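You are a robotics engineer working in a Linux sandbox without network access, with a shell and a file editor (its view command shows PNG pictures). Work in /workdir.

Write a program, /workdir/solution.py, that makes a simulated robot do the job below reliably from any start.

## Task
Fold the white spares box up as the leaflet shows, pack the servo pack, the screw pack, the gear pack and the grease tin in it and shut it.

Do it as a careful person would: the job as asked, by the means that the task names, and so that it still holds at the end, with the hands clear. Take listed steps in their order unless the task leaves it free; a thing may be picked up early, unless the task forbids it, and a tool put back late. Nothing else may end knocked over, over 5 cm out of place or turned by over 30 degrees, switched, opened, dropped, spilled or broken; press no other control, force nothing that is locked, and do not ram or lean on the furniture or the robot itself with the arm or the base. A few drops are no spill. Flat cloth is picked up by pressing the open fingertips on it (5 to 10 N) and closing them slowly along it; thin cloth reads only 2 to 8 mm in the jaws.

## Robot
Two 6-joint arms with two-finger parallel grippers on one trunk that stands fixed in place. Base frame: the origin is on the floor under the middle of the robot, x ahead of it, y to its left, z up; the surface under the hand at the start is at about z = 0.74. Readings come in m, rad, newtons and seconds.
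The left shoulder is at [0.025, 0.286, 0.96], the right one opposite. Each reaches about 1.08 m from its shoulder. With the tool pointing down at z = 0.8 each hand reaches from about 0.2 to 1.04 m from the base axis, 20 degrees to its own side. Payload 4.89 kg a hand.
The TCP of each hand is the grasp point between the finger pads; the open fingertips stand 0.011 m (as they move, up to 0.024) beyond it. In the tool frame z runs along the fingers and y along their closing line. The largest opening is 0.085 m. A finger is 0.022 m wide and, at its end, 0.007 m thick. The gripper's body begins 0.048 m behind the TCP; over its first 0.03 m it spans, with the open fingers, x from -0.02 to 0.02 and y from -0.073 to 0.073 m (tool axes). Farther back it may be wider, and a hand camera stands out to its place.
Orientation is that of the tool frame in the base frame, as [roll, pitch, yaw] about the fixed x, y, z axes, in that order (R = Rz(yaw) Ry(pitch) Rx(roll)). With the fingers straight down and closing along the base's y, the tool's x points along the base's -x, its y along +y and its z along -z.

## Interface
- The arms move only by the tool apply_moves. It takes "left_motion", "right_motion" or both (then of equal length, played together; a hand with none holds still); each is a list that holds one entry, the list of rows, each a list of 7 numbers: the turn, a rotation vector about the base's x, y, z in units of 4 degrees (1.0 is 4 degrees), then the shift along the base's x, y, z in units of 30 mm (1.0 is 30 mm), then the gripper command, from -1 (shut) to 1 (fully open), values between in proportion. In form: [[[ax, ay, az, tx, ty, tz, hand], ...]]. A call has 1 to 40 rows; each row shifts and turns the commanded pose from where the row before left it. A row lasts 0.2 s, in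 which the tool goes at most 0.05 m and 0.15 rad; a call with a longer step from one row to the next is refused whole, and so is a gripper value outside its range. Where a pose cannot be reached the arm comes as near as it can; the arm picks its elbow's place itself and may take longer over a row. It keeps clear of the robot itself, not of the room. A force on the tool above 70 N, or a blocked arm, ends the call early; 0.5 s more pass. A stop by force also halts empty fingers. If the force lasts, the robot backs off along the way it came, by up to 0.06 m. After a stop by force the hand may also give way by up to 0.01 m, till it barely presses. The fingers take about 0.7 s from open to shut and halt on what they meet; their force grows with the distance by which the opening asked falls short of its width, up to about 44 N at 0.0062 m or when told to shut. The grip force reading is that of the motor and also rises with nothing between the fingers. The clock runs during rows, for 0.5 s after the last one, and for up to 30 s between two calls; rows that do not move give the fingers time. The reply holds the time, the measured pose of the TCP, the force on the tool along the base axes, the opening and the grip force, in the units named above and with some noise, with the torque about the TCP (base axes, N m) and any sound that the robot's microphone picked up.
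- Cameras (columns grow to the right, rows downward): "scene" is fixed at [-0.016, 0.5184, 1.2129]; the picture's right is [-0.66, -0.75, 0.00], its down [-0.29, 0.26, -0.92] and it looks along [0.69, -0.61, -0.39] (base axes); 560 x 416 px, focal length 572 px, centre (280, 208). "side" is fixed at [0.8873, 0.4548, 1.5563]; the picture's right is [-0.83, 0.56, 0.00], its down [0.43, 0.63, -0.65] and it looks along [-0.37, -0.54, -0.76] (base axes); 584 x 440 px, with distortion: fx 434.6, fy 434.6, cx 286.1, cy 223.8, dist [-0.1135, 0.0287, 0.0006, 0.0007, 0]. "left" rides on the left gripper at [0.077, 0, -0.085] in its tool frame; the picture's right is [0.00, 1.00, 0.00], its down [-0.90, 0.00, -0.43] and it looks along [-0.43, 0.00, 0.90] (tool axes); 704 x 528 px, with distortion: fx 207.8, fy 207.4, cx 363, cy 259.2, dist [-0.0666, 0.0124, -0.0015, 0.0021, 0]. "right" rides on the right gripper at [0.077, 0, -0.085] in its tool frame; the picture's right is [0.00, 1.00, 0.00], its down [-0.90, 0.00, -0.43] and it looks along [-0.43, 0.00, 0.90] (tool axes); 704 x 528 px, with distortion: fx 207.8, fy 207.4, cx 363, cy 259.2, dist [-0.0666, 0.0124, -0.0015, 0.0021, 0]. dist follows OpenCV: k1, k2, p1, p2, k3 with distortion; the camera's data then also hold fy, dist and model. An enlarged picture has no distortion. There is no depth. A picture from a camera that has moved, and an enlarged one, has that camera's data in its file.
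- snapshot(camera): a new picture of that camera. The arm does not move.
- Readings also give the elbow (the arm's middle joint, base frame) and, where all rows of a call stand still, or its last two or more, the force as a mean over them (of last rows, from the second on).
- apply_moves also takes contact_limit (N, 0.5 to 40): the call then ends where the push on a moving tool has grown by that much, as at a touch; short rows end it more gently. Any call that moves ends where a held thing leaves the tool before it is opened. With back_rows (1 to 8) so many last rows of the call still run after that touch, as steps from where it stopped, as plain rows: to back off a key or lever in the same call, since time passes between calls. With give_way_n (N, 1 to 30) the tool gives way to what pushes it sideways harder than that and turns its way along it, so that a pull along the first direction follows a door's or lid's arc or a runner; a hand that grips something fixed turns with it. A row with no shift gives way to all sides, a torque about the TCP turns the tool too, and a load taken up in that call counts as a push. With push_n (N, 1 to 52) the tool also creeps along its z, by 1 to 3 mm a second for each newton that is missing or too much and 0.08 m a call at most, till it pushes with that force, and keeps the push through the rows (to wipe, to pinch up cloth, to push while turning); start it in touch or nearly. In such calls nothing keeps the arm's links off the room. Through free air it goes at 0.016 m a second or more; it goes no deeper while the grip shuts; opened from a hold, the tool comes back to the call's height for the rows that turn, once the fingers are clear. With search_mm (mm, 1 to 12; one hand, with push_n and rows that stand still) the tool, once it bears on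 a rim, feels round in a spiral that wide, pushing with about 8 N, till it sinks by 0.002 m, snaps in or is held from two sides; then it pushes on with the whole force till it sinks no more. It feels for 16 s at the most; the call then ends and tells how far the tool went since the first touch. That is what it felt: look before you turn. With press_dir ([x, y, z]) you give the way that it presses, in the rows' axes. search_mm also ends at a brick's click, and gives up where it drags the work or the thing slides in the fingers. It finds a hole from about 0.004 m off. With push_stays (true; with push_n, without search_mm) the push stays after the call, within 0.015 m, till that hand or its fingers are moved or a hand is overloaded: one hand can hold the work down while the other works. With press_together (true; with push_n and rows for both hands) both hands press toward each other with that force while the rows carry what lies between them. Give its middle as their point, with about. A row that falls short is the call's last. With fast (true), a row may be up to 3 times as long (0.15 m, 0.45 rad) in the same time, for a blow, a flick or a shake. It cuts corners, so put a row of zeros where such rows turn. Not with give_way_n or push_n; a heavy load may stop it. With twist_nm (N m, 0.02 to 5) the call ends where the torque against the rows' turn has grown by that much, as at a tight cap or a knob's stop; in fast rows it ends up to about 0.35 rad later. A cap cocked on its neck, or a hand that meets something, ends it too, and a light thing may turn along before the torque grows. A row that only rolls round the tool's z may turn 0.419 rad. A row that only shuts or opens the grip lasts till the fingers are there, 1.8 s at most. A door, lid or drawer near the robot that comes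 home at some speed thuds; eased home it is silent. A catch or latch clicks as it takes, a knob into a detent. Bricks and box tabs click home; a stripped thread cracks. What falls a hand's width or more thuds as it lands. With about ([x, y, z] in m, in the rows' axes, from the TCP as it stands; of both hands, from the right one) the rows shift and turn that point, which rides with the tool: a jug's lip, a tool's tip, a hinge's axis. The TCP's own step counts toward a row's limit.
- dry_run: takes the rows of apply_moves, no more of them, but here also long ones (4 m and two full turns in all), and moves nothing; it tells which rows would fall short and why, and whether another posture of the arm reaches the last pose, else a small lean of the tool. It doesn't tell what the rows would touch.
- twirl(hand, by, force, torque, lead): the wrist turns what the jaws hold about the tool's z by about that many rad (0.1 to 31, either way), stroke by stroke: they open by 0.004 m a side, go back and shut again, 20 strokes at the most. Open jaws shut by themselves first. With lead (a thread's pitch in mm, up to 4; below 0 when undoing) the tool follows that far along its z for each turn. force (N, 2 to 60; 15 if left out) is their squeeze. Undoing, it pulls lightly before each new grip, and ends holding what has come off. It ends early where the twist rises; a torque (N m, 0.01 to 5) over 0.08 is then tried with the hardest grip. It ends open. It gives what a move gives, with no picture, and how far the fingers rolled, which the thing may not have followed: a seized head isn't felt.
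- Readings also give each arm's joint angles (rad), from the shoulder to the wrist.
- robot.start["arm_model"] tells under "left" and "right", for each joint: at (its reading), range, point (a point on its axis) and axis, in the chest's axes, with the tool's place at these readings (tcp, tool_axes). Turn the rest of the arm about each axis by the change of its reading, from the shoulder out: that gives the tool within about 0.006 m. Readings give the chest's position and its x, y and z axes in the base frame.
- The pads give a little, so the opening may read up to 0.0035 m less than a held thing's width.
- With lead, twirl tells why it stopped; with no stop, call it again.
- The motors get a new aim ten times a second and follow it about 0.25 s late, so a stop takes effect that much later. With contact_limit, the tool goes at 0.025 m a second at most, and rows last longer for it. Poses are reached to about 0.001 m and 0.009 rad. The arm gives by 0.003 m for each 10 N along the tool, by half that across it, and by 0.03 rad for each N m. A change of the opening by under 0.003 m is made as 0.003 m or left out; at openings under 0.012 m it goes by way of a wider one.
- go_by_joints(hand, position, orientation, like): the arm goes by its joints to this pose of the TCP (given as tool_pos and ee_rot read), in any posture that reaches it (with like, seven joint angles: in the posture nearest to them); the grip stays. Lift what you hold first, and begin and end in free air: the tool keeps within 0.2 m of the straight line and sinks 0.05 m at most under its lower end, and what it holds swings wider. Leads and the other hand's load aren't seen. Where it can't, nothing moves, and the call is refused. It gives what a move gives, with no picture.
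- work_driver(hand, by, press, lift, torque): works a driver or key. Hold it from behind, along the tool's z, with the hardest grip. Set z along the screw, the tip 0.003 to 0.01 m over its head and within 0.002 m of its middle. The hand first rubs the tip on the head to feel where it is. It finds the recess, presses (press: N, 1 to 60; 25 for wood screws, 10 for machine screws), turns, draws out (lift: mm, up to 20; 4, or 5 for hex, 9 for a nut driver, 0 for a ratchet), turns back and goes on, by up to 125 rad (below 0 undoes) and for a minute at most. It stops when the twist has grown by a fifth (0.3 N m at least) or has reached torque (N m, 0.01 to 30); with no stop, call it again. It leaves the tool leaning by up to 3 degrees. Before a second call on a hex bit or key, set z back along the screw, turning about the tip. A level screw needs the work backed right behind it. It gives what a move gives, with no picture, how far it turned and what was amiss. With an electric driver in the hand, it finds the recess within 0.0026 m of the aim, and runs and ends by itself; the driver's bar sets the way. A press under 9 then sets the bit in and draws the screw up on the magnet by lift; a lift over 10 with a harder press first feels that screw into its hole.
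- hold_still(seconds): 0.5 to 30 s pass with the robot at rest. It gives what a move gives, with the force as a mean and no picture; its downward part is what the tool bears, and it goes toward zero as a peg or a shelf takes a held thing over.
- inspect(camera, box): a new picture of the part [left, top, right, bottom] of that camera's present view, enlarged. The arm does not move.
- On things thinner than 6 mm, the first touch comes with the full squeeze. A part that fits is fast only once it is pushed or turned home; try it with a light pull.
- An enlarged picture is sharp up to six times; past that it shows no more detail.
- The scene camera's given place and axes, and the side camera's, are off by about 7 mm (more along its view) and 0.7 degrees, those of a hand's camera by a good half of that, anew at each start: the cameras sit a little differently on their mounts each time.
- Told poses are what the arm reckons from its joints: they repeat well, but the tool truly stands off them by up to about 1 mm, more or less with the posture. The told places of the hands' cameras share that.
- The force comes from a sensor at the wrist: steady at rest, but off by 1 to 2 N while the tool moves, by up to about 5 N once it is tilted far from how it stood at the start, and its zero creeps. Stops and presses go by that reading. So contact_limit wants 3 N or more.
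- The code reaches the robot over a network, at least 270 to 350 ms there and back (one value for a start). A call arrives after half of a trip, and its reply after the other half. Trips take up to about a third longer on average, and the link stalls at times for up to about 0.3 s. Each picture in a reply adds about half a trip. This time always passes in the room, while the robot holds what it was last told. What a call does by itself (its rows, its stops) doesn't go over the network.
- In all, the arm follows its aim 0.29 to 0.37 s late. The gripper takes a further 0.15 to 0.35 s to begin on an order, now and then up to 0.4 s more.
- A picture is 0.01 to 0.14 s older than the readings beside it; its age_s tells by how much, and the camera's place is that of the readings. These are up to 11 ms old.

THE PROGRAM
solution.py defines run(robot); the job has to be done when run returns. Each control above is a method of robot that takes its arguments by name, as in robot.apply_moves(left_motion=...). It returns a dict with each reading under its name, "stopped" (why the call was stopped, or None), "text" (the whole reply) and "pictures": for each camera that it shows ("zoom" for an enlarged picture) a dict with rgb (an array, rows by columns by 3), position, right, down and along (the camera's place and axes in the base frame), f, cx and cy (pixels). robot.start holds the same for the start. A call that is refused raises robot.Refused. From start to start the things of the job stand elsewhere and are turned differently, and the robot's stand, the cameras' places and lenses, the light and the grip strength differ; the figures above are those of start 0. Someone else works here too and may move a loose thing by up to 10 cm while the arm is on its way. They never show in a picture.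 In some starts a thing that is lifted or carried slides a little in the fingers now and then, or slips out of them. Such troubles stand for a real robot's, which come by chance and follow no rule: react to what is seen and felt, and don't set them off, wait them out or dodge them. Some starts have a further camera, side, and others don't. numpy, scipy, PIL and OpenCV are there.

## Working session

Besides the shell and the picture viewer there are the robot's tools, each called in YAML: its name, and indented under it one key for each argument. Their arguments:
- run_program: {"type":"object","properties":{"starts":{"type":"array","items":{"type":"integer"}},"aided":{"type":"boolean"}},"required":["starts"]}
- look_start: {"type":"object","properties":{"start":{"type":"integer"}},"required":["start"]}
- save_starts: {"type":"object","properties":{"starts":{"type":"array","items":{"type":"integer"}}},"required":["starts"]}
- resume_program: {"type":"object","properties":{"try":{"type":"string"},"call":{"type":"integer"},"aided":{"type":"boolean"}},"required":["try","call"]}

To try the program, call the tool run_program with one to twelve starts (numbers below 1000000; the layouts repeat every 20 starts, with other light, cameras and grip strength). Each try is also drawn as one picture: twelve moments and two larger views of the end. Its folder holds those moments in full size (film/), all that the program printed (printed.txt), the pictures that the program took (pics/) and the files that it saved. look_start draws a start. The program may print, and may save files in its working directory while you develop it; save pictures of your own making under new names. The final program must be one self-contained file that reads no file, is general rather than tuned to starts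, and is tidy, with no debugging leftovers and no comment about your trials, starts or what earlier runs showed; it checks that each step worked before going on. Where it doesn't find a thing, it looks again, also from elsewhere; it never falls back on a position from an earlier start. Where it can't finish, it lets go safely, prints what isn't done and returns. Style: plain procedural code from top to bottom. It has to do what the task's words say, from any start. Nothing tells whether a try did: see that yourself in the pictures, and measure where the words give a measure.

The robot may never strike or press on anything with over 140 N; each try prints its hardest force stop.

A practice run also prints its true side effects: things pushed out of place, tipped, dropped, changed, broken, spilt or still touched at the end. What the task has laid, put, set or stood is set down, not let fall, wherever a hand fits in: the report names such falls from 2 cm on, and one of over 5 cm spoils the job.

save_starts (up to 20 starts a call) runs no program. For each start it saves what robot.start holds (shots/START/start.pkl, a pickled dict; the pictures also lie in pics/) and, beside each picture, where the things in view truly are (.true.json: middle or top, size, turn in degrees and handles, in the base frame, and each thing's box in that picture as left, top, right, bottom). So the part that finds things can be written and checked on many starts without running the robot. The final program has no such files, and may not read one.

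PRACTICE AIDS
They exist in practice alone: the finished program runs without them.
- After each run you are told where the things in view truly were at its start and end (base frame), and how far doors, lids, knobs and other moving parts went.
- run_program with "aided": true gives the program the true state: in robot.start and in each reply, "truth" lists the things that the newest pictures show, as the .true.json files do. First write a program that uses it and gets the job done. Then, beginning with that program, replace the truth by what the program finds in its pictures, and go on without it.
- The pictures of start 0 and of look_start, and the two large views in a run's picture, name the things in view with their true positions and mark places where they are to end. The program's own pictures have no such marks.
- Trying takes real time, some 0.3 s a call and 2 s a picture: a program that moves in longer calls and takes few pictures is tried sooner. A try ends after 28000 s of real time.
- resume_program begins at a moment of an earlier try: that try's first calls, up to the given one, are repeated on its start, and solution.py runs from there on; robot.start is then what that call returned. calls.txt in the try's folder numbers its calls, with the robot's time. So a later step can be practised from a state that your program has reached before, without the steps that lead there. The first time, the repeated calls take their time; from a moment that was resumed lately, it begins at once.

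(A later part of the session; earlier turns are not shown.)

```bash
cd /workdir; ls; wc -l src/*.py; cat src/a_model.py src/b_arms.py
```

```text
__pycache__
build.py
dev
layouts.pkl
lg.sh
m.png
m_left.png
m_scene.png
mk.sh
mo.py
mont.py
peek.py
pics
rect.py
res.npy
runs
shots
solution.py
src
start0
sub.py
t.py
t2.py
top.py
vt.py
  115 src/a_model.py
  189 src/b_arms.py
  273 src/c_vision.py
  134 src/d_look.py
  245 src/e_things.py
  374 src/f_fold.py
   96 src/g_shut.py
   63 src/h_run.py
   80 src/z_debug.py
 1569 total
"""Fold the white spares box from its flat blank, pack the four things in it and shut it.

Lengths are in mm and angles in degrees. The box frame has its origin on the table under the
middle of the box's floor, X to the box's right, Y toward its lid and Z up. The table frame is
the robot's base frame raised to the table top.
"""
import re

import cv2
import numpy as np
from scipy.ndimage import map_coordinates
from scipy.optimize import least_squares
from scipy.spatial.transform import Rotation

TABLE_HEIGHT = 740.0
HANDS = ("left", "right")
HAND = {-1: "left", 1: "right"}
SIDE = {"left": -1, "right": 1}
OTHER = {"left": "right", "right": "left"}
UP = np.array([0.0, 0.0, 1.0])

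# The things in their order of packing: length, width, height, colour, place in the box.
THINGS = {
    "servo pack": (52, 36, 20, "blue", (-29, -21)),
    "screw pack": (46, 30, 17, "red", (-30, 24)),
    "gear pack": (42, 32, 17, "green", (33, -21)),
    "grease tin": (39, 39, 17, "yellow", (33, 23)),
}


def mirrored(half):
    return half + [(-x, y) for x, y in reversed(half)]


# The blank's panels: parent, a point of the crease, the way from the crease outward, outline.
PANELS = {
    "floor": (None, (0, 0), 0, mirrored([(81.5, -61.5), (81.5, 61.5)])),
    "front wall": ("floor", (0, -61.5), -90, mirrored([(82.8, -113), (82.8, -61.5)])),
    "wall top": ("front wall", (0, -113), -90, mirrored([(78.7, -119), (78.7, -113)])),
    "inner wall": ("wall top", (0, -119), -90, mirrored(
        [(27, -167.7), (29, -170.7), (61, -170.7), (63, -167.7), (75.9, -167.7), (78.8, -119)])),
    "back wall": ("floor", (0, 61.5), 90, mirrored([(81.5, 61.5), (81.5, 113)])),
    "lid": ("back wall", (0, 113), 90, mirrored([(78.2, 113), (78.2, 226.5)])),
    "flap": ("lid", (0, 226.5), 90, mirrored([(72.6, 226.5), (60.9, 268.8)])),
}
for s in (-1, 1):
    PANELS["side", s] = ("floor", (81.5 * s, 0), 90 - 90 * s, [
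        (s * x, y) for x, y in ((81.5, -58.8), (132.8, -58.8), (132.8, 58.8), (81.5, 58.8))])
    PANELS["wing", s] = ("lid", (77 * s, 0), 90 - 90 * s, [
        (s * x, y) for x, y in ((77, 119.5), (86, 121), (95, 127.7), (104, 137.7), (112, 150.7),
                                (120.3, 166.3), (120.3, 202.8), (77, 219.8))])
    for e in (-1, 1):
        PANELS["ear", s, e] = (("side", s), (0, 58.8 * e), 90 * e, [
            (s * x, e * y) for x, y in ((84.5, 58.8), (130.8, 58.8), (130.8, 97.5), (120.7, 117.5), (84.5, 117.5))])

# What the program knows at the moment.
S = {}


class Failed(Exception):
    """A step that could not be done."""


class Upset(Failed):
    """A step that was broken off by something unforeseen, and may be begun again."""


def cs(angle):
    return np.cos(np.radians(angle)), np.sin(np.radians(angle))


def level(azimuth):
    return np.array([*cs(azimuth), 0.0])


def unit(v):
    return np.asarray(v, float) / np.linalg.norm(v)


def wrap(angle):
    return (angle + 180) % 360 - 180


def turn(axis, angle):
    return Rotation.from_rotvec(np.radians(angle) * np.asarray(axis, float)).as_matrix()


def to_table(points, place=None):
    x, y, yaw = S["box"] if place is None else place
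    return np.asarray(points, float) @ turn(UP, yaw).T + [x, y, 0]


def to_box(points, place=None):
    x, y, yaw = S["box"] if place is None else place
    return (np.asarray(points, float) - [x, y, 0]) @ turn(UP, yaw)


def panel_frames(place, folds):
    """For each panel, the turn and shift that take it from the flat blank to the table frame."""
    frames = {"floor": (turn(UP, place[2]), np.array([place[0], place[1], 0.0]))}
    for name, (parent, crease, outward, _) in PANELS.items():
        if parent:
            R, t = frames[parent]
            fold, pivot = turn(level(outward - 90), folds[name]), np.array([*crease, 1.5])
            frames[name] = (R @ fold, t + R @ (pivot - fold @ pivot))
    return frames


def card_faces(place, folds):
    """The card as polygons in the table frame: both faces of each panel and its cut edges."""
    faces = []
    for name, (R, t) in panel_frames(place, folds).items():
        low, high = (np.array([(x, y, z) for x, y in PANELS[name][3]]) @ R.T + t for z in (0, 3))
        faces += [low, high] + [np.array([low[i - 1], low[i], high[i], high[i - 1]]) for i in range(len(low))]
    return faces


# ---------------------------------------------------------------- arms
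# A pose is the TCP's place and axes in the table frame and the opening asked of the jaws.

def measured(hand):
    reading = S["reading"]
    return (np.array(reading[hand + "_tool_pos"]) * 1000 - TABLE_HEIGHT * UP,
            Rotation.from_euler("xyz", reading[hand + "_ee_rot"]).as_matrix())


def opening(hand):
    return S["reading"][hand + "_finger_gap"] * 1000


def force(hand):
    return np.array(S["reading"][hand + "_force"])


def settle(*hands):
    """Count the next moves from where the hands are measured to be."""
    for hand in hands:
        S["aim"][hand] = (*measured(hand), S["aim"][hand][2])


def tool(camera, lean=0.0, toward=None):
    """Fingers down, the camera toward an azimuth; the wrist leans that way or toward another."""
    upright = np.column_stack([level(camera), np.cross(-UP, level(camera)), -UP])
    return turn(level((camera if toward is None else toward) + 90), lean) @ upright


def tool_along(up, camera):
    """The wrist in the direction up from the fingertips, the camera toward an azimuth."""
    z = -unit(up)
    x = unit(level(camera) - z * (level(camera) @ z))
    return np.column_stack([x, np.cross(z, x), z])


def finger_length(gap):
    """How far the fingertips stand beyond the TCP at this opening."""
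    return np.sqrt(57.5 ** 2 - (gap / 2 - 5.7) ** 2) - 33


def tip(point, axes, gap=0.0, edge=(0, 0), ask=None, frame=None):
    """The pose that puts the fingertips' middle, or a point beside it (edge), at a point of the box."""
    frame = S["box"] if frame is None else frame
    R = turn(UP, frame[2]) @ axes
    return to_table(point, frame) - R @ [*edge, finger_length(gap)], R, gap if ask is None else ask


def touching(point, normal, axes):
    """The pose in which the shut fingertips just touch a face at a point."""
    x, y, _ = abs(axes.T @ normal)
    return tip(point + normal * (11 * x + 7 * y), axes)


def shifted(pose, by):
    return pose[0] + by, pose[1], pose[2]


def raised(pose, by):
    return shifted(pose, by * UP)


def asking(pose, gap):
    return pose[0], pose[1], gap


def viewing(x, y, height, camera=180):
    """The pose in which a hand's camera stands at that height over a point of the table."""
    return np.array([x, y, height]) - tool(camera) @ [77, 0, -85], tool(camera), 0.0


def posture(hand, pose):
    """How much farther the arm could stretch in this pose, and the turn of its last joint."""
    s = -SIDE[hand]
    x, _, z = pose[1].T
    wrist = pose[0] - 242 * z - [60, 420 * s, 960 - TABLE_HEIGHT]
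    pan = np.degrees(np.arctan2(wrist[1], wrist[0]) + s * np.arcsin(134 / max(134, np.hypot(*wrist[:2]))))
    link = unit(np.cross(z, level(pan + 90)))
    joint = wrist - 100 * link
    return 817 - np.hypot(joint @ level(pan), joint[2]), np.degrees(np.arctan2(np.cross(-link, x) @ z, -link @ x))


def ease(hand, poses):
    """The least margin to the arm's limits over these poses; below 0 one is out of reach."""
    return min(min(stretch - 12, 2 * (165 - abs(roll))) for stretch, roll in (posture(hand, p) for p in poses))


def steps_through(paths, step):
    """Each hand's poses, row by row, through the given ones."""
    rows = {hand: [] for hand in paths}
    now = {hand: S["aim"][hand] for hand in paths}
    for i in range(max(len(path) for path in paths.values())):
        new = {hand: path[min(i, len(path) - 1)] for hand, path in paths.items()}
        shift = {hand: new[hand][0] - now[hand][0] for hand in paths}
        spin = {hand: np.degrees(Rotation.from_matrix(new[hand][1] @ now[hand][1].T).as_rotvec()) for hand in paths}
        count = max(1, *(int(np.ceil(max(np.linalg.norm(shift[h]) / step, np.linalg.norm(spin[h]) / 7))) for h in paths))
        for hand in paths:
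            rows[hand] += [(now[hand][0] + shift[hand] * k / count, turn(spin[hand], k / count) @ now[hand][1], new[hand][2])
                           for k in range(1, count + 1)]
        now = new
    return rows


def play(rows, **options):
    """One call of apply_moves; returns why it stopped, if it did."""
    motions = {}
    for hand, poses in rows.items():
        motions[hand + "_motion"] = [[
            [*(np.degrees(Rotation.from_matrix(b[1] @ a[1].T).as_rotvec()) / 4).tolist(), *((b[0] - a[0]) / 30).tolist(),
             float(np.clip(b[2] / 42.5 - 1, -1, 1))] for a, b in zip([S["aim"][hand]] + poses, poses)]]
    S["reading"] = reply = S["robot"].apply_moves(**motions, **options)
    dbg_reply(reply)  #D
    for hand, poses in rows.items():
        S["aim"][hand] = poses[-1]
    S["clicks"] += sum(line.count("click") for line in reply["text"].split("\n") if line.startswith("heard"))
    if reply["stopped"] or "out of reach" in reply["text"]:
        settle(*HANDS)
        return reply["stopped"] or "a pose is out of reach"
    return None


def move(paths, step=40.0, carrying=False, **options):
    """Take the hands through their poses together. Returns False if a touch, or the loss of what
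    is carried, ended the move early."""
    rows = steps_through({hand: path if isinstance(path, list) else [path] for hand, path in paths.items()}, step)
    while any(rows.values()):
        stop = play({hand: poses[:40] for hand, poses in rows.items()}, **options)
        done = 40
        if stop and "held thing" in stop and not carrying:
            done = int(re.search(r"row (\d+)", stop).group(1)) - 1
            for hand in rows:
                S["aim"][hand] = asking(S["aim"][hand], rows[hand][done][2])
        elif stop and ("held thing" in stop or "contact_limit" in options):
            return False
        elif stop:
            raise Upset(stop)
        rows = {hand: poses[done:] for hand, poses in rows.items()}
        if stop:
            rows = steps_through(rows, step)
    return True


def spin_between(hand, start, goal):
    """The turn about the vertical from one pose to another, the way round that the wrist allows."""
    roll = posture(hand, goal)[1] - posture(hand, start)[1]
    change = goal[1] @ start[1].T
    return wrap(np.degrees(np.arctan2(change[1, 0] - change[0, 1], change[0, 0] + change[1, 1])) + roll) - roll


def travel(goals, clear=None):
    """Go through free air: up to a clear height, over to the goals and down to them."""
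    height = (S["clear"] if clear is None else clear) + finger_length(0)
    paths = {}
    for hand, goal in goals.items():
        start, over = (raised(pose, max(0.0, height - pose[0][2])) for pose in (S["aim"][hand], goal))
        if ease(hand, [over]) < 0 and over[0][2] > goal[0][2]:
            over = shifted(over, -level(0) * (over[0][2] - goal[0][2]))
        spin = spin_between(hand, start, over)
        halfway = Rotation.from_matrix([turn(UP, spin / 2) @ start[1], turn(UP, -spin / 2) @ over[1]]).mean().as_matrix()
        paths[hand] = [start, ((start[0] + over[0]) / 2, halfway, goal[2]), over, goal]
    move(paths)
    settle(*goals)


def lower(hand, pose):
    """Come down, feeling, to a pose that should be free."""
    if not move({hand: pose}, step=10, contact_limit=12):
        raise Upset("something is in the way of the %s hand" % hand)


def bear(hand, pose, depth=11.0):
    """From a pose just over the card, press straight down with about 2 N for each mm of depth."""
    before = force(hand)
    outward = unit((pose[0] - [60, -420 * SIDE[hand], 0]) * [1, 1, 0])
    down = shifted(pose, -depth * (0.22 * outward + UP))
    move({hand: [pose, down]}, step=4)
    move({hand: shifted(down, (force(hand) - before) * [0.18, 0.18, 0])})
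    S["bearing"][hand] = pose
    dbg("bear", force(hand) - before)  #D
    return (force(hand) - before)[2]


def unbear(*hands):
    """Ease off the hands that press, the way they came."""
    paths = {hand: raised(S["bearing"].pop(hand), 3) for hand in hands if hand in S["bearing"]}
    if paths:
        move(paths, step=4)
```

```bash
cd /workdir; cat src/f_fold.py
```

```text
# ---------------------------------------------------------------- folding

def outward(s):
    return 90 - 90 * s


def press(hand, point, axes, edge=(11, 0)):
    """Hold the card down on the table with the shut fingertips."""
    height = 3 if edge[0] else 6
    travel({hand: tip((*point, 110), axes, edge=edge)})
    lower(hand, tip((*point, height + 4), axes, edge=edge))
    if bear(hand, tip((*point, height), axes, edge=edge)) < 10:
        raise Upset("the card is not felt under the hand")
    confirm_box(OTHER[hand])


def clear_around():
    clear_zones(work_zones(S["box"]), -4)


def at_edge(crease, out, distance, height, facing=1):
    """The upright fingers' flat side at a distance from a crease; facing -1 has the camera inward."""
    return tip(np.array([*crease, height]) + distance * level(out), tool(out if facing > 0 else out - 180), edge=(-11 * facing, 0))


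def lift_edge(hand, crease, out, length, top, bite, facing=1):
    """Raise a flat panel: the fingers push lightly on its cut edge and take it up by friction."""
    travel({hand: at_edge(crease, out, length + 7, 90, facing)})
    lower(hand, at_edge(crease, out, length + 7, 8, facing))
    settle(hand)
    free = force(hand)
    low = -1.5 if room(to_table(np.array([*crease, 0]) + length * level(out))).min() > 0 else -4.0
    move({hand: [at_edge(crease, out, length + 6, low, facing)] + [at_edge(crease, out, length - 4, low, facing)] * 2}, step=3)
    way = turn(UP, S["box"][2]) @ level(out)
    short = (measured(hand)[0] - at_edge(crease, out, length, low, facing)[0]) @ way
    felt = (force(hand) - free) @ way
    if felt > 2.5:
        move({hand: [at_edge(crease, out, short + length * cs(a)[0] - bite, low + (length + 1) * cs(a)[1], facing)
                     for a in range(0, top + 1, 4)]})
    dbg("  edge off %.1f felt %.1f end %.1f" % (short, felt, (force(hand) - free) @ way))  #D
    return felt > 2.5 and (force(hand) - free) @ way > 2.5


def against(crease, out, length, angle, reach, facing=1, lean=0.0):
    """The fingers pushing a raised panel to an angle: on its edge up to upright, then on its face."""
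    c, s = cs(angle)
    if angle <= 90:
        return at_edge(crease, out, length * c + 1.5 * s, min(reach - 3, max(3, length * s - 10)), facing)
    point = np.array([*crease, 1.5 + reach * s - 1.5 * c]) + (reach * c + 1.5 * s) * level(out)
    return tip(point, tool(out if facing > 0 else out - 180, lean), edge=(-11 * facing, 0))


def fold_panel(hand, name, crease, out, length, top, bite, facing=1):
    """Lift a panel, get behind it and push it over to an angle, so that its crease keeps some of it."""
    reach = 35 if length > 50 else 31
    if S["folds"][name] < 12:
        if not lift_edge(hand, crease, out, length, 52, bite, facing):
            move({hand: shifted(S["aim"][hand], turn(UP, S["box"][2]) @ level(out) * 8)}, step=4)
            return
    else:
        travel({hand: at_edge(crease, out, length + 17, 90, facing)})
    path = [at_edge(crease, out, length + 17, z, facing) for z in (40, 6)]
    angles = [*range(15, top, 6), *[top] * 6, *range(top, 80, -15)]
    path += [against(crease, out, length, a, reach, facing, np.clip(min((a - 110) / 2, 178 - a), 0, 10)) for a in angles]
    move({hand: path + [at_edge(crease, out, length, z, facing) for z in (55, 100)]})


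def side_hands(sides):
    """The side to lift, the hand for it, and where and how the other hand holds the floor down."""
    options = []
    for s in sides:
        for hand in HANDS:
            lifts = [at_edge((81.5 * s, 0), outward(s), d, z) for d, z in ((68, 0), (58, 90), (-12, 35))]
            for twist in (0, 30, -30, 60, -60, 90, -90):
                way = outward(-s) + twist
                point, axes = (-42 * s, 30 * cs(way)[1]), tool(way, 25)
                holds = [tip((*point, z), axes, edge=(11, 0)) for z in (0, 110)]
                uncrossed = SIDE[hand] * (holds[0][0] - 242 * holds[0][1][:, 2] - lifts[2][0])[1]
                options.append((min(ease(hand, lifts), ease(OTHER[hand], holds), uncrossed - 60, 40) - 0.1 * abs(twist), s, hand, point, axes))
    return max(options, key=lambda option: option[0])[1:]


def raise_side(sides):
    """Stand one of these sides up."""
    for bite in (4, 4.5, 5.5, 3.5):
        s = side_hands(sides)[0]
        clear_zones(slide_zones() + [block(130 * s, 178 * s, -20, 20, S["box"])], -4)
        s, hand, point, axes = side_hands([s])
        press(OTHER[hand], point, axes)
        fold_panel(hand, ("side", s), (81.5 * s, 0), outward(s), 51.3, 110, bite)
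        look({("side", s): (60, 0, 90)})
        if S["folds"]["side", s] > 45:
            return
        sides = [s]
    raise Failed("a side could not be raised")


def higher_side():
    return max(HAND, key=lambda s: S["folds"]["side", s])


def raise_first_side():
    look()
    clear_zones(slide_zones(), 8)
    raise_side(list(HAND))


def raise_second_side():
    calibrate(take(*HANDS))
    rest(*HANDS)
    raise_side([-higher_side()])


def slide_path(start, goal):
    """Places of the blank on its way: first its middle is brought over, then it is turned about that."""
    a, b = to_table((0, 49, 0), start), to_table((0, 49, 0), goal)
    spin = wrap(goal[2] - start[2])
    stations = [(a + (b - a) * k, start[2]) for k in np.linspace(0, 1, 2 + int(np.linalg.norm(b - a) / 12))]
    stations += [(b, start[2] + spin * k) for k in np.linspace(0, 1, 2 + int(abs(spin) / 4))]
    return [np.array([*(middle - 49 * level(yaw + 90))[:2], yaw]) for middle, yaw in stations]


def slide_zones():
    return [hull(outline(place)) for place in slide_path(S["box"], S["work"])] + work_zones(S["work"])


def off_place():
    return np.hypot(*(S["box"] - S["work"])[:2]) > 9 or abs(wrap(S["box"][2] - S["work"][2])) > 4


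def slide_blank():
    """Take the blank by its raised side and slide it to the working place."""
    s = higher_side()
    for _ in range(5):
        if not off_place():
            return
        clear_zones(slide_zones(), -4)
        c, sn = cs(S["folds"]["side", s])
        middle = s * (81.5 + (24.5 * c / sn + 51.3 * c) / 2)
        path = [place for place in slide_path(S["box"], S["work"]) if abs(place[2] - S["box"][2]) < 92]
        options = [(hand, camera) for hand in HANDS for camera in (90, -90)]
        margins = [ease(hand, [tip((middle, 0, z), tool(camera), frame=place) for place in path for z in (26, 110)])
                   for hand, camera in options]
        hand, camera = options[np.argmax(margins)]
        make_way(OTHER[hand])
        travel({hand: tip((middle, 0, 100), tool(camera), 50)})
        lower(hand, tip((middle, 0, 26), tool(camera), 50))
        move({hand: [tip((middle, 0, z), tool(camera), gap) for gap, z in ((35, 26), (20, 26), (0, 26), (0, 27), (0, 29), (0, 29))]})
        dbg("  pinched", opening(hand), force(hand))  #D
        move({hand: [tip((middle, 0, 29), tool(camera), frame=place) for place in path]}, carrying=True)
        position, axes, _ = S["aim"][hand]
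        yaw = wrap(np.degrees(np.arctan2(axes[1, 0], axes[0, 0])) - camera)
        S["box"] = np.array([*(position - middle * level(yaw))[:2], yaw])
        move({hand: [tip((middle, 0, z), tool(camera), gap) for gap, z in ((12, 28), (20, 27), (35, 27), (50, 27), (50, 27), (50, 100))]})
        look({("side", s): (60, 30, 90)})
    if off_place():
        raise Failed("the blank could not be slid to the working place")


def at_side(s, angle, lean, off=1.5):
    c, sn = cs(angle)
    return tip((s * (81.5 + 38 * c + off * sn), 0, 1.5 + 38 * sn - off * c), tool(outward(s), lean), edge=(-11, 0))


def push_sides(top, lean, wait=0):
    """Push both sides in together, each hand balancing the other."""
    first = min(S["folds"]["side", s] for s in HAND) - 8
    travel({hand: raised(at_side(s, first, lean, 12), 70) for s, hand in HAND.items()})
    angles = [*np.arange(first, top, 5), *[top] * 4]
    move({hand: [at_side(s, first, lean, 12)] + [at_side(s, a, lean) for a in angles] for s, hand in HAND.items()})
    if wait:
        S["reading"] = S["robot"].hold_still(seconds=wait)
    move({hand: [at_side(s, a, lean) for a in np.arange(top, 68, -8)] + [raised(at_side(s, 68, lean, 4), z) for z in (0, 70)]
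          for s, hand in HAND.items()})


def set_sides():
    """Crease both sides far past upright, so that they stay upright."""
    for top in (158, 163, 167):
        clear_around()
        push_sides(top, 20, 15)
        look({("side", s): (85, 50, 100) for s in HAND})
        if min(S["folds"]["side", s] for s in HAND) > 81:
            return
    raise Failed("the sides do not stay up")


def square_sides():
    """Folding the ears draws the sides out a little; push them upright again."""
    for top in (93, 105, 120):
        push_sides(top, 10)
        look({("side", s): (90, 70, 100) for s in HAND})
        if min(S["folds"]["side", s] for s in HAND) > 87:
            return
    raise Failed("the sides do not stand upright")


def at_ear(s, e, angle, off=1.5):
    """The fingertips behind an ear that is folded to an angle, near its lower edge."""
    up = np.array([s * cs(88)[0], 0, cs(88)[1]])
    inward, along = np.array([-s * cs(88)[1], 0, cs(88)[0]]), np.array([0, e, 0.0])
    c, sn = cs(angle)
    normal = sn * along - c * inward
    point = [s * 81.5, e * 58.8, 1.5] + 12 * up + 40 * (c * along + sn * inward) + off * normal
    return touching(point, normal, tool_along(up * cs(16)[0] + normal * cs(16)[1], outward(s)))


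def fold_ears(s):
    """Fold in both ears of a side."""
    hand, ends = HAND[s], [1, -1]
    for top in (155, 160, 165):
        clear_around()
        press(OTHER[hand], (-40 * s, 0), tool(outward(-s), 25))
        for e in ends:
            travel({hand: raised(at_ear(s, e, -24, 14), 70)}, 85)
            angles = [*range(-20, top, 5), *[top] * 6, *range(top, 80, -15)]
            move({hand: [at_ear(s, e, -24, 12)] + [at_ear(s, e, a) for a in angles] + [raised(at_ear(s, e, 76, 6), z) for z in (0, 70)]})
        look({**{("ear", s, e): (84, -20, 100) for e in ends}, ("side", s): (87, 70, 100)})
        ends = [e for e in ends if S["folds"]["ear", s, e] < 65]
        if not ends:
            return
    raise Failed("an ear does not stay in")


def astride(outer, height, gap, x=0, s=1, ask=None):
    """The jaws across the front wall, the outer finger's pad at Y = outer."""
    return tip((x, outer + gap / 2, height), tool(outward(s)), gap, ask=ask)


def on_front_arc(angle):
    """The jaws holding the inner wall upright over the front wall at an angle."""
    (c, s), (ct, st) = cs(angle), cs(60 + angle / 3)
    return astride(-61.5 - 51.5 * c - 6 * ct, 27.8 + 51.5 * s + 6 * st - min(4, angle / 8), 0)


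def raise_front(bite):
    """Lift the inner wall, take it in the jaws and stand the front wall up by it."""
    if S["folds"]["wall top"] + S["folds"]["inner wall"] < 15:
        if not lift_edge("right", (0, -116), -90, 51.7, 64, bite):
            move({"right": shifted(S["aim"]["right"], turn(UP, S["box"][2]) @ [0, -8, 0])}, step=4)
            return False
        move({"right": tip((0, -185, 55), tool(-90))})
    travel({"right": astride(-185, 75, 70)}, 75)
    move({"right": astride(-172, 8, 70)})
    move({"right": [astride(-160, 12, 70), astride(-145, 25, 70), astride(-130, 32, 60), astride(-117.5, 33, 40)]}, step=6)
    move({"right": [astride(-117.5, 33, gap) for gap in (32, 24, 16, 10, 4)] + [astride(-116, 33, 0)] * 3})
    dbg("  pinched", opening("right")); dbg_state("pinched")  #D
    held = opening("right") > 0.8
    if held:
        move({"right": [on_front_arc(a) for a in [*range(0, 91, 5), *[90] * 5, 70, 55]]})
    wide = asking(S["aim"]["right"], 42)
    move({"right": [wide, wide, raised(wide, 55)]}, step=10)
    return held


def over_top(angle):
    """The right fingertips on the inner wall, turned inward by an angle from upright."""
    c, s = cs(angle)
    normal = np.array([0, -c, s])
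    return touching([48, -58.5 + 40 * s, 54 + 40 * c] + 1.5 * normal, normal, tool(0, 12))


def roll_inner_wall():
    """Push the inner wall over the ears and down, and squeeze it against the front wall."""
    travel({"right": tip((48, -150, 120), tool(0, 12))}, 120)
    move({"right": tip((48, -150, 75), tool(0, 12))})
    move({"right": [tip((48, -90, 78), tool(0, 12))] + [over_top(a) for a in range(30, 141, 5)]}, step=6)
    dbg_state("over")  #D
    unbear("left")
    travel({"left": astride(-85, 110, 72, -35, -1)}, 110)
    move({"left": [astride(-85, 110, 72, -35, -1), astride(-85, 22, 72, -35, -1)]})
    move({"left": [astride(-63.5, 22, 54, -35, -1), astride(-63.5, 9, 54, -35, -1)]}, step=3)
    move({"left": [astride(-63.3, 9, gap, -35, -1) for gap in range(51, 26, -3) for _ in range(2)]})
    dbg_state("27")  #D
    travel({"right": tip((45, -58, 100), tool(0, 10))}, 100)
    move({"left": [astride(-63.2, 9, gap, -35, -1) for gap in (23, 19, 15)] + [astride(-63.1, 9, 9, -35, -1, ask=0)] * 4})
    dbg("  squeezed", opening("left")); dbg_state("squeezed")  #D


def click_tabs():
    """With the roll squeezed shut, press on its top and ease the jaws, so that the tabs drop in their slots."""
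    for x, depth in ((45, 12), (35, 16), (50, 16), (40, 20), (45, 20)):
        move({"right": [tip((x, -58, 63), tool(0, 10))] * 2})
        settle("right")
        bear("right", tip((x, -58, 57), tool(0, 10)), depth)
        for gap in (0, 11):
            move({"left": [astride(-63, 10, 9, -35, -1, ask=gap)] * 5})
        dbg("  clicks", S["clicks"]); dbg_state("click")  #D
        unbear("right")
        if S["clicks"] >= 2:
            break
        move({"left": [astride(-63, 10, 9, -35, -1, ask=0)] * 4})
    move({"left": [astride(-72, 10, 27, -35, -1)] * 3})
    return S["clicks"] >= 2


def fold_front():
    """Front wall up, wall top over, inner wall down until its tabs click."""
    S["clicks"] = 0
    for bite in (3.5, 4.5, 5.5, None):
        if bite is None:
            raise Failed("the front wall could not be raised")
        clear_around()
        press("left", (-20, 28), tool(180, 25, 90), edge=(0, 0))
        if raise_front(bite):
            break
        look({"inner wall": (0, 0, 70)})
    dbg_state("front up")  #D
    roll_inner_wall()
    clicked = click_tabs()
    S["folds"].update({"front wall": 90, "wall top": 83, "inner wall": 97, ("ear", -1, -1): 90, ("ear", 1, -1): 90})
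    look()
    if not clicked:
        raise Failed("the tabs did not click home")


def fold_wing(s):
    """Crease a wing of the lid so that it stands a little past upright."""
    for bite in (4, 4.5, 5.5, 3.5):
        clear_around()
        press(HAND[-s], (-20 * s, 180), tool(outward(-s), 25))
        fold_panel(HAND[s], ("wing", s), (76.6 * s, 183), outward(s), 43.7, 174, bite)
        look({("wing", s): (95, 0, 110)})
        if S["folds"]["wing", s] > 86:
            return
    raise Failed("a wing of the lid does not stay up")


def fold_flap():
    """Crease the flap of the lid."""
    for bite in (4, 4.5, 5.5, 3.5):
        clear_around()
        press("left", (-35, 170), tool(180, 25))
        fold_panel("right", "flap", (30, 226.3), 90, 42.3, 100, bite, facing=-1)
        look({"flap": (48, 0, 80)})
        if S["folds"]["flap"] > 38:
            return
    raise Failed("the flap of the lid could not be creased")


def rocked(pose, angle):
    """A pose carried along as the box is tipped back about its rear crease and drawn forward."""
    swing, pivot = turn(level(S["box"][2]), -angle), to_table((0, 61.5, 1.5))
    draw = turn(UP, S["box"][2]) @ [0, -120 * angle / 88, 0.5 * min(angle, 1)]
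    return pivot + swing @ (pose[0] - pivot) + draw, swing @ pose[1], pose[2]


def fold_back_wall():
    """Crease the back wall by tipping the box onto it, the lid lying on the table."""
    for _ in range(3):
        clear_around()
        make_way("right")
        travel({"left": astride(-73.5, 100, 30, -10, -1)})
        lower("left", astride(-73.5, 25, 30, -10, -1))
        grip = astride(-63, 25, 9, -10, -1, ask=0)
        move({"left": [grip] * 4})
        if 6 < opening("left") < 13:
            move({"left": [rocked(grip, a) for a in [*range(0, 89, 4), *[88] * 8, *range(84, -1, -4)]]}, carrying=True)
        move({"left": [asking(S["aim"]["left"], 30)] * 3})
        S["clear"] = 165.0
        look({"back wall": (38, 0, 60)})
        if S["folds"]["back wall"] > 30:
            return
    raise Failed("the back wall could not be creased")


def level_roll():
    """Press on top of the front roll, so that it lies flat and its tabs sit deep."""
    travel({"right": tip((20, -58, 100), tool(0, 10))})
    lower("right", tip((20, -58, 63), tool(0, 10)))
    bear("right", tip((20, -58, 57), tool(0, 10)), 13)
    look()
```

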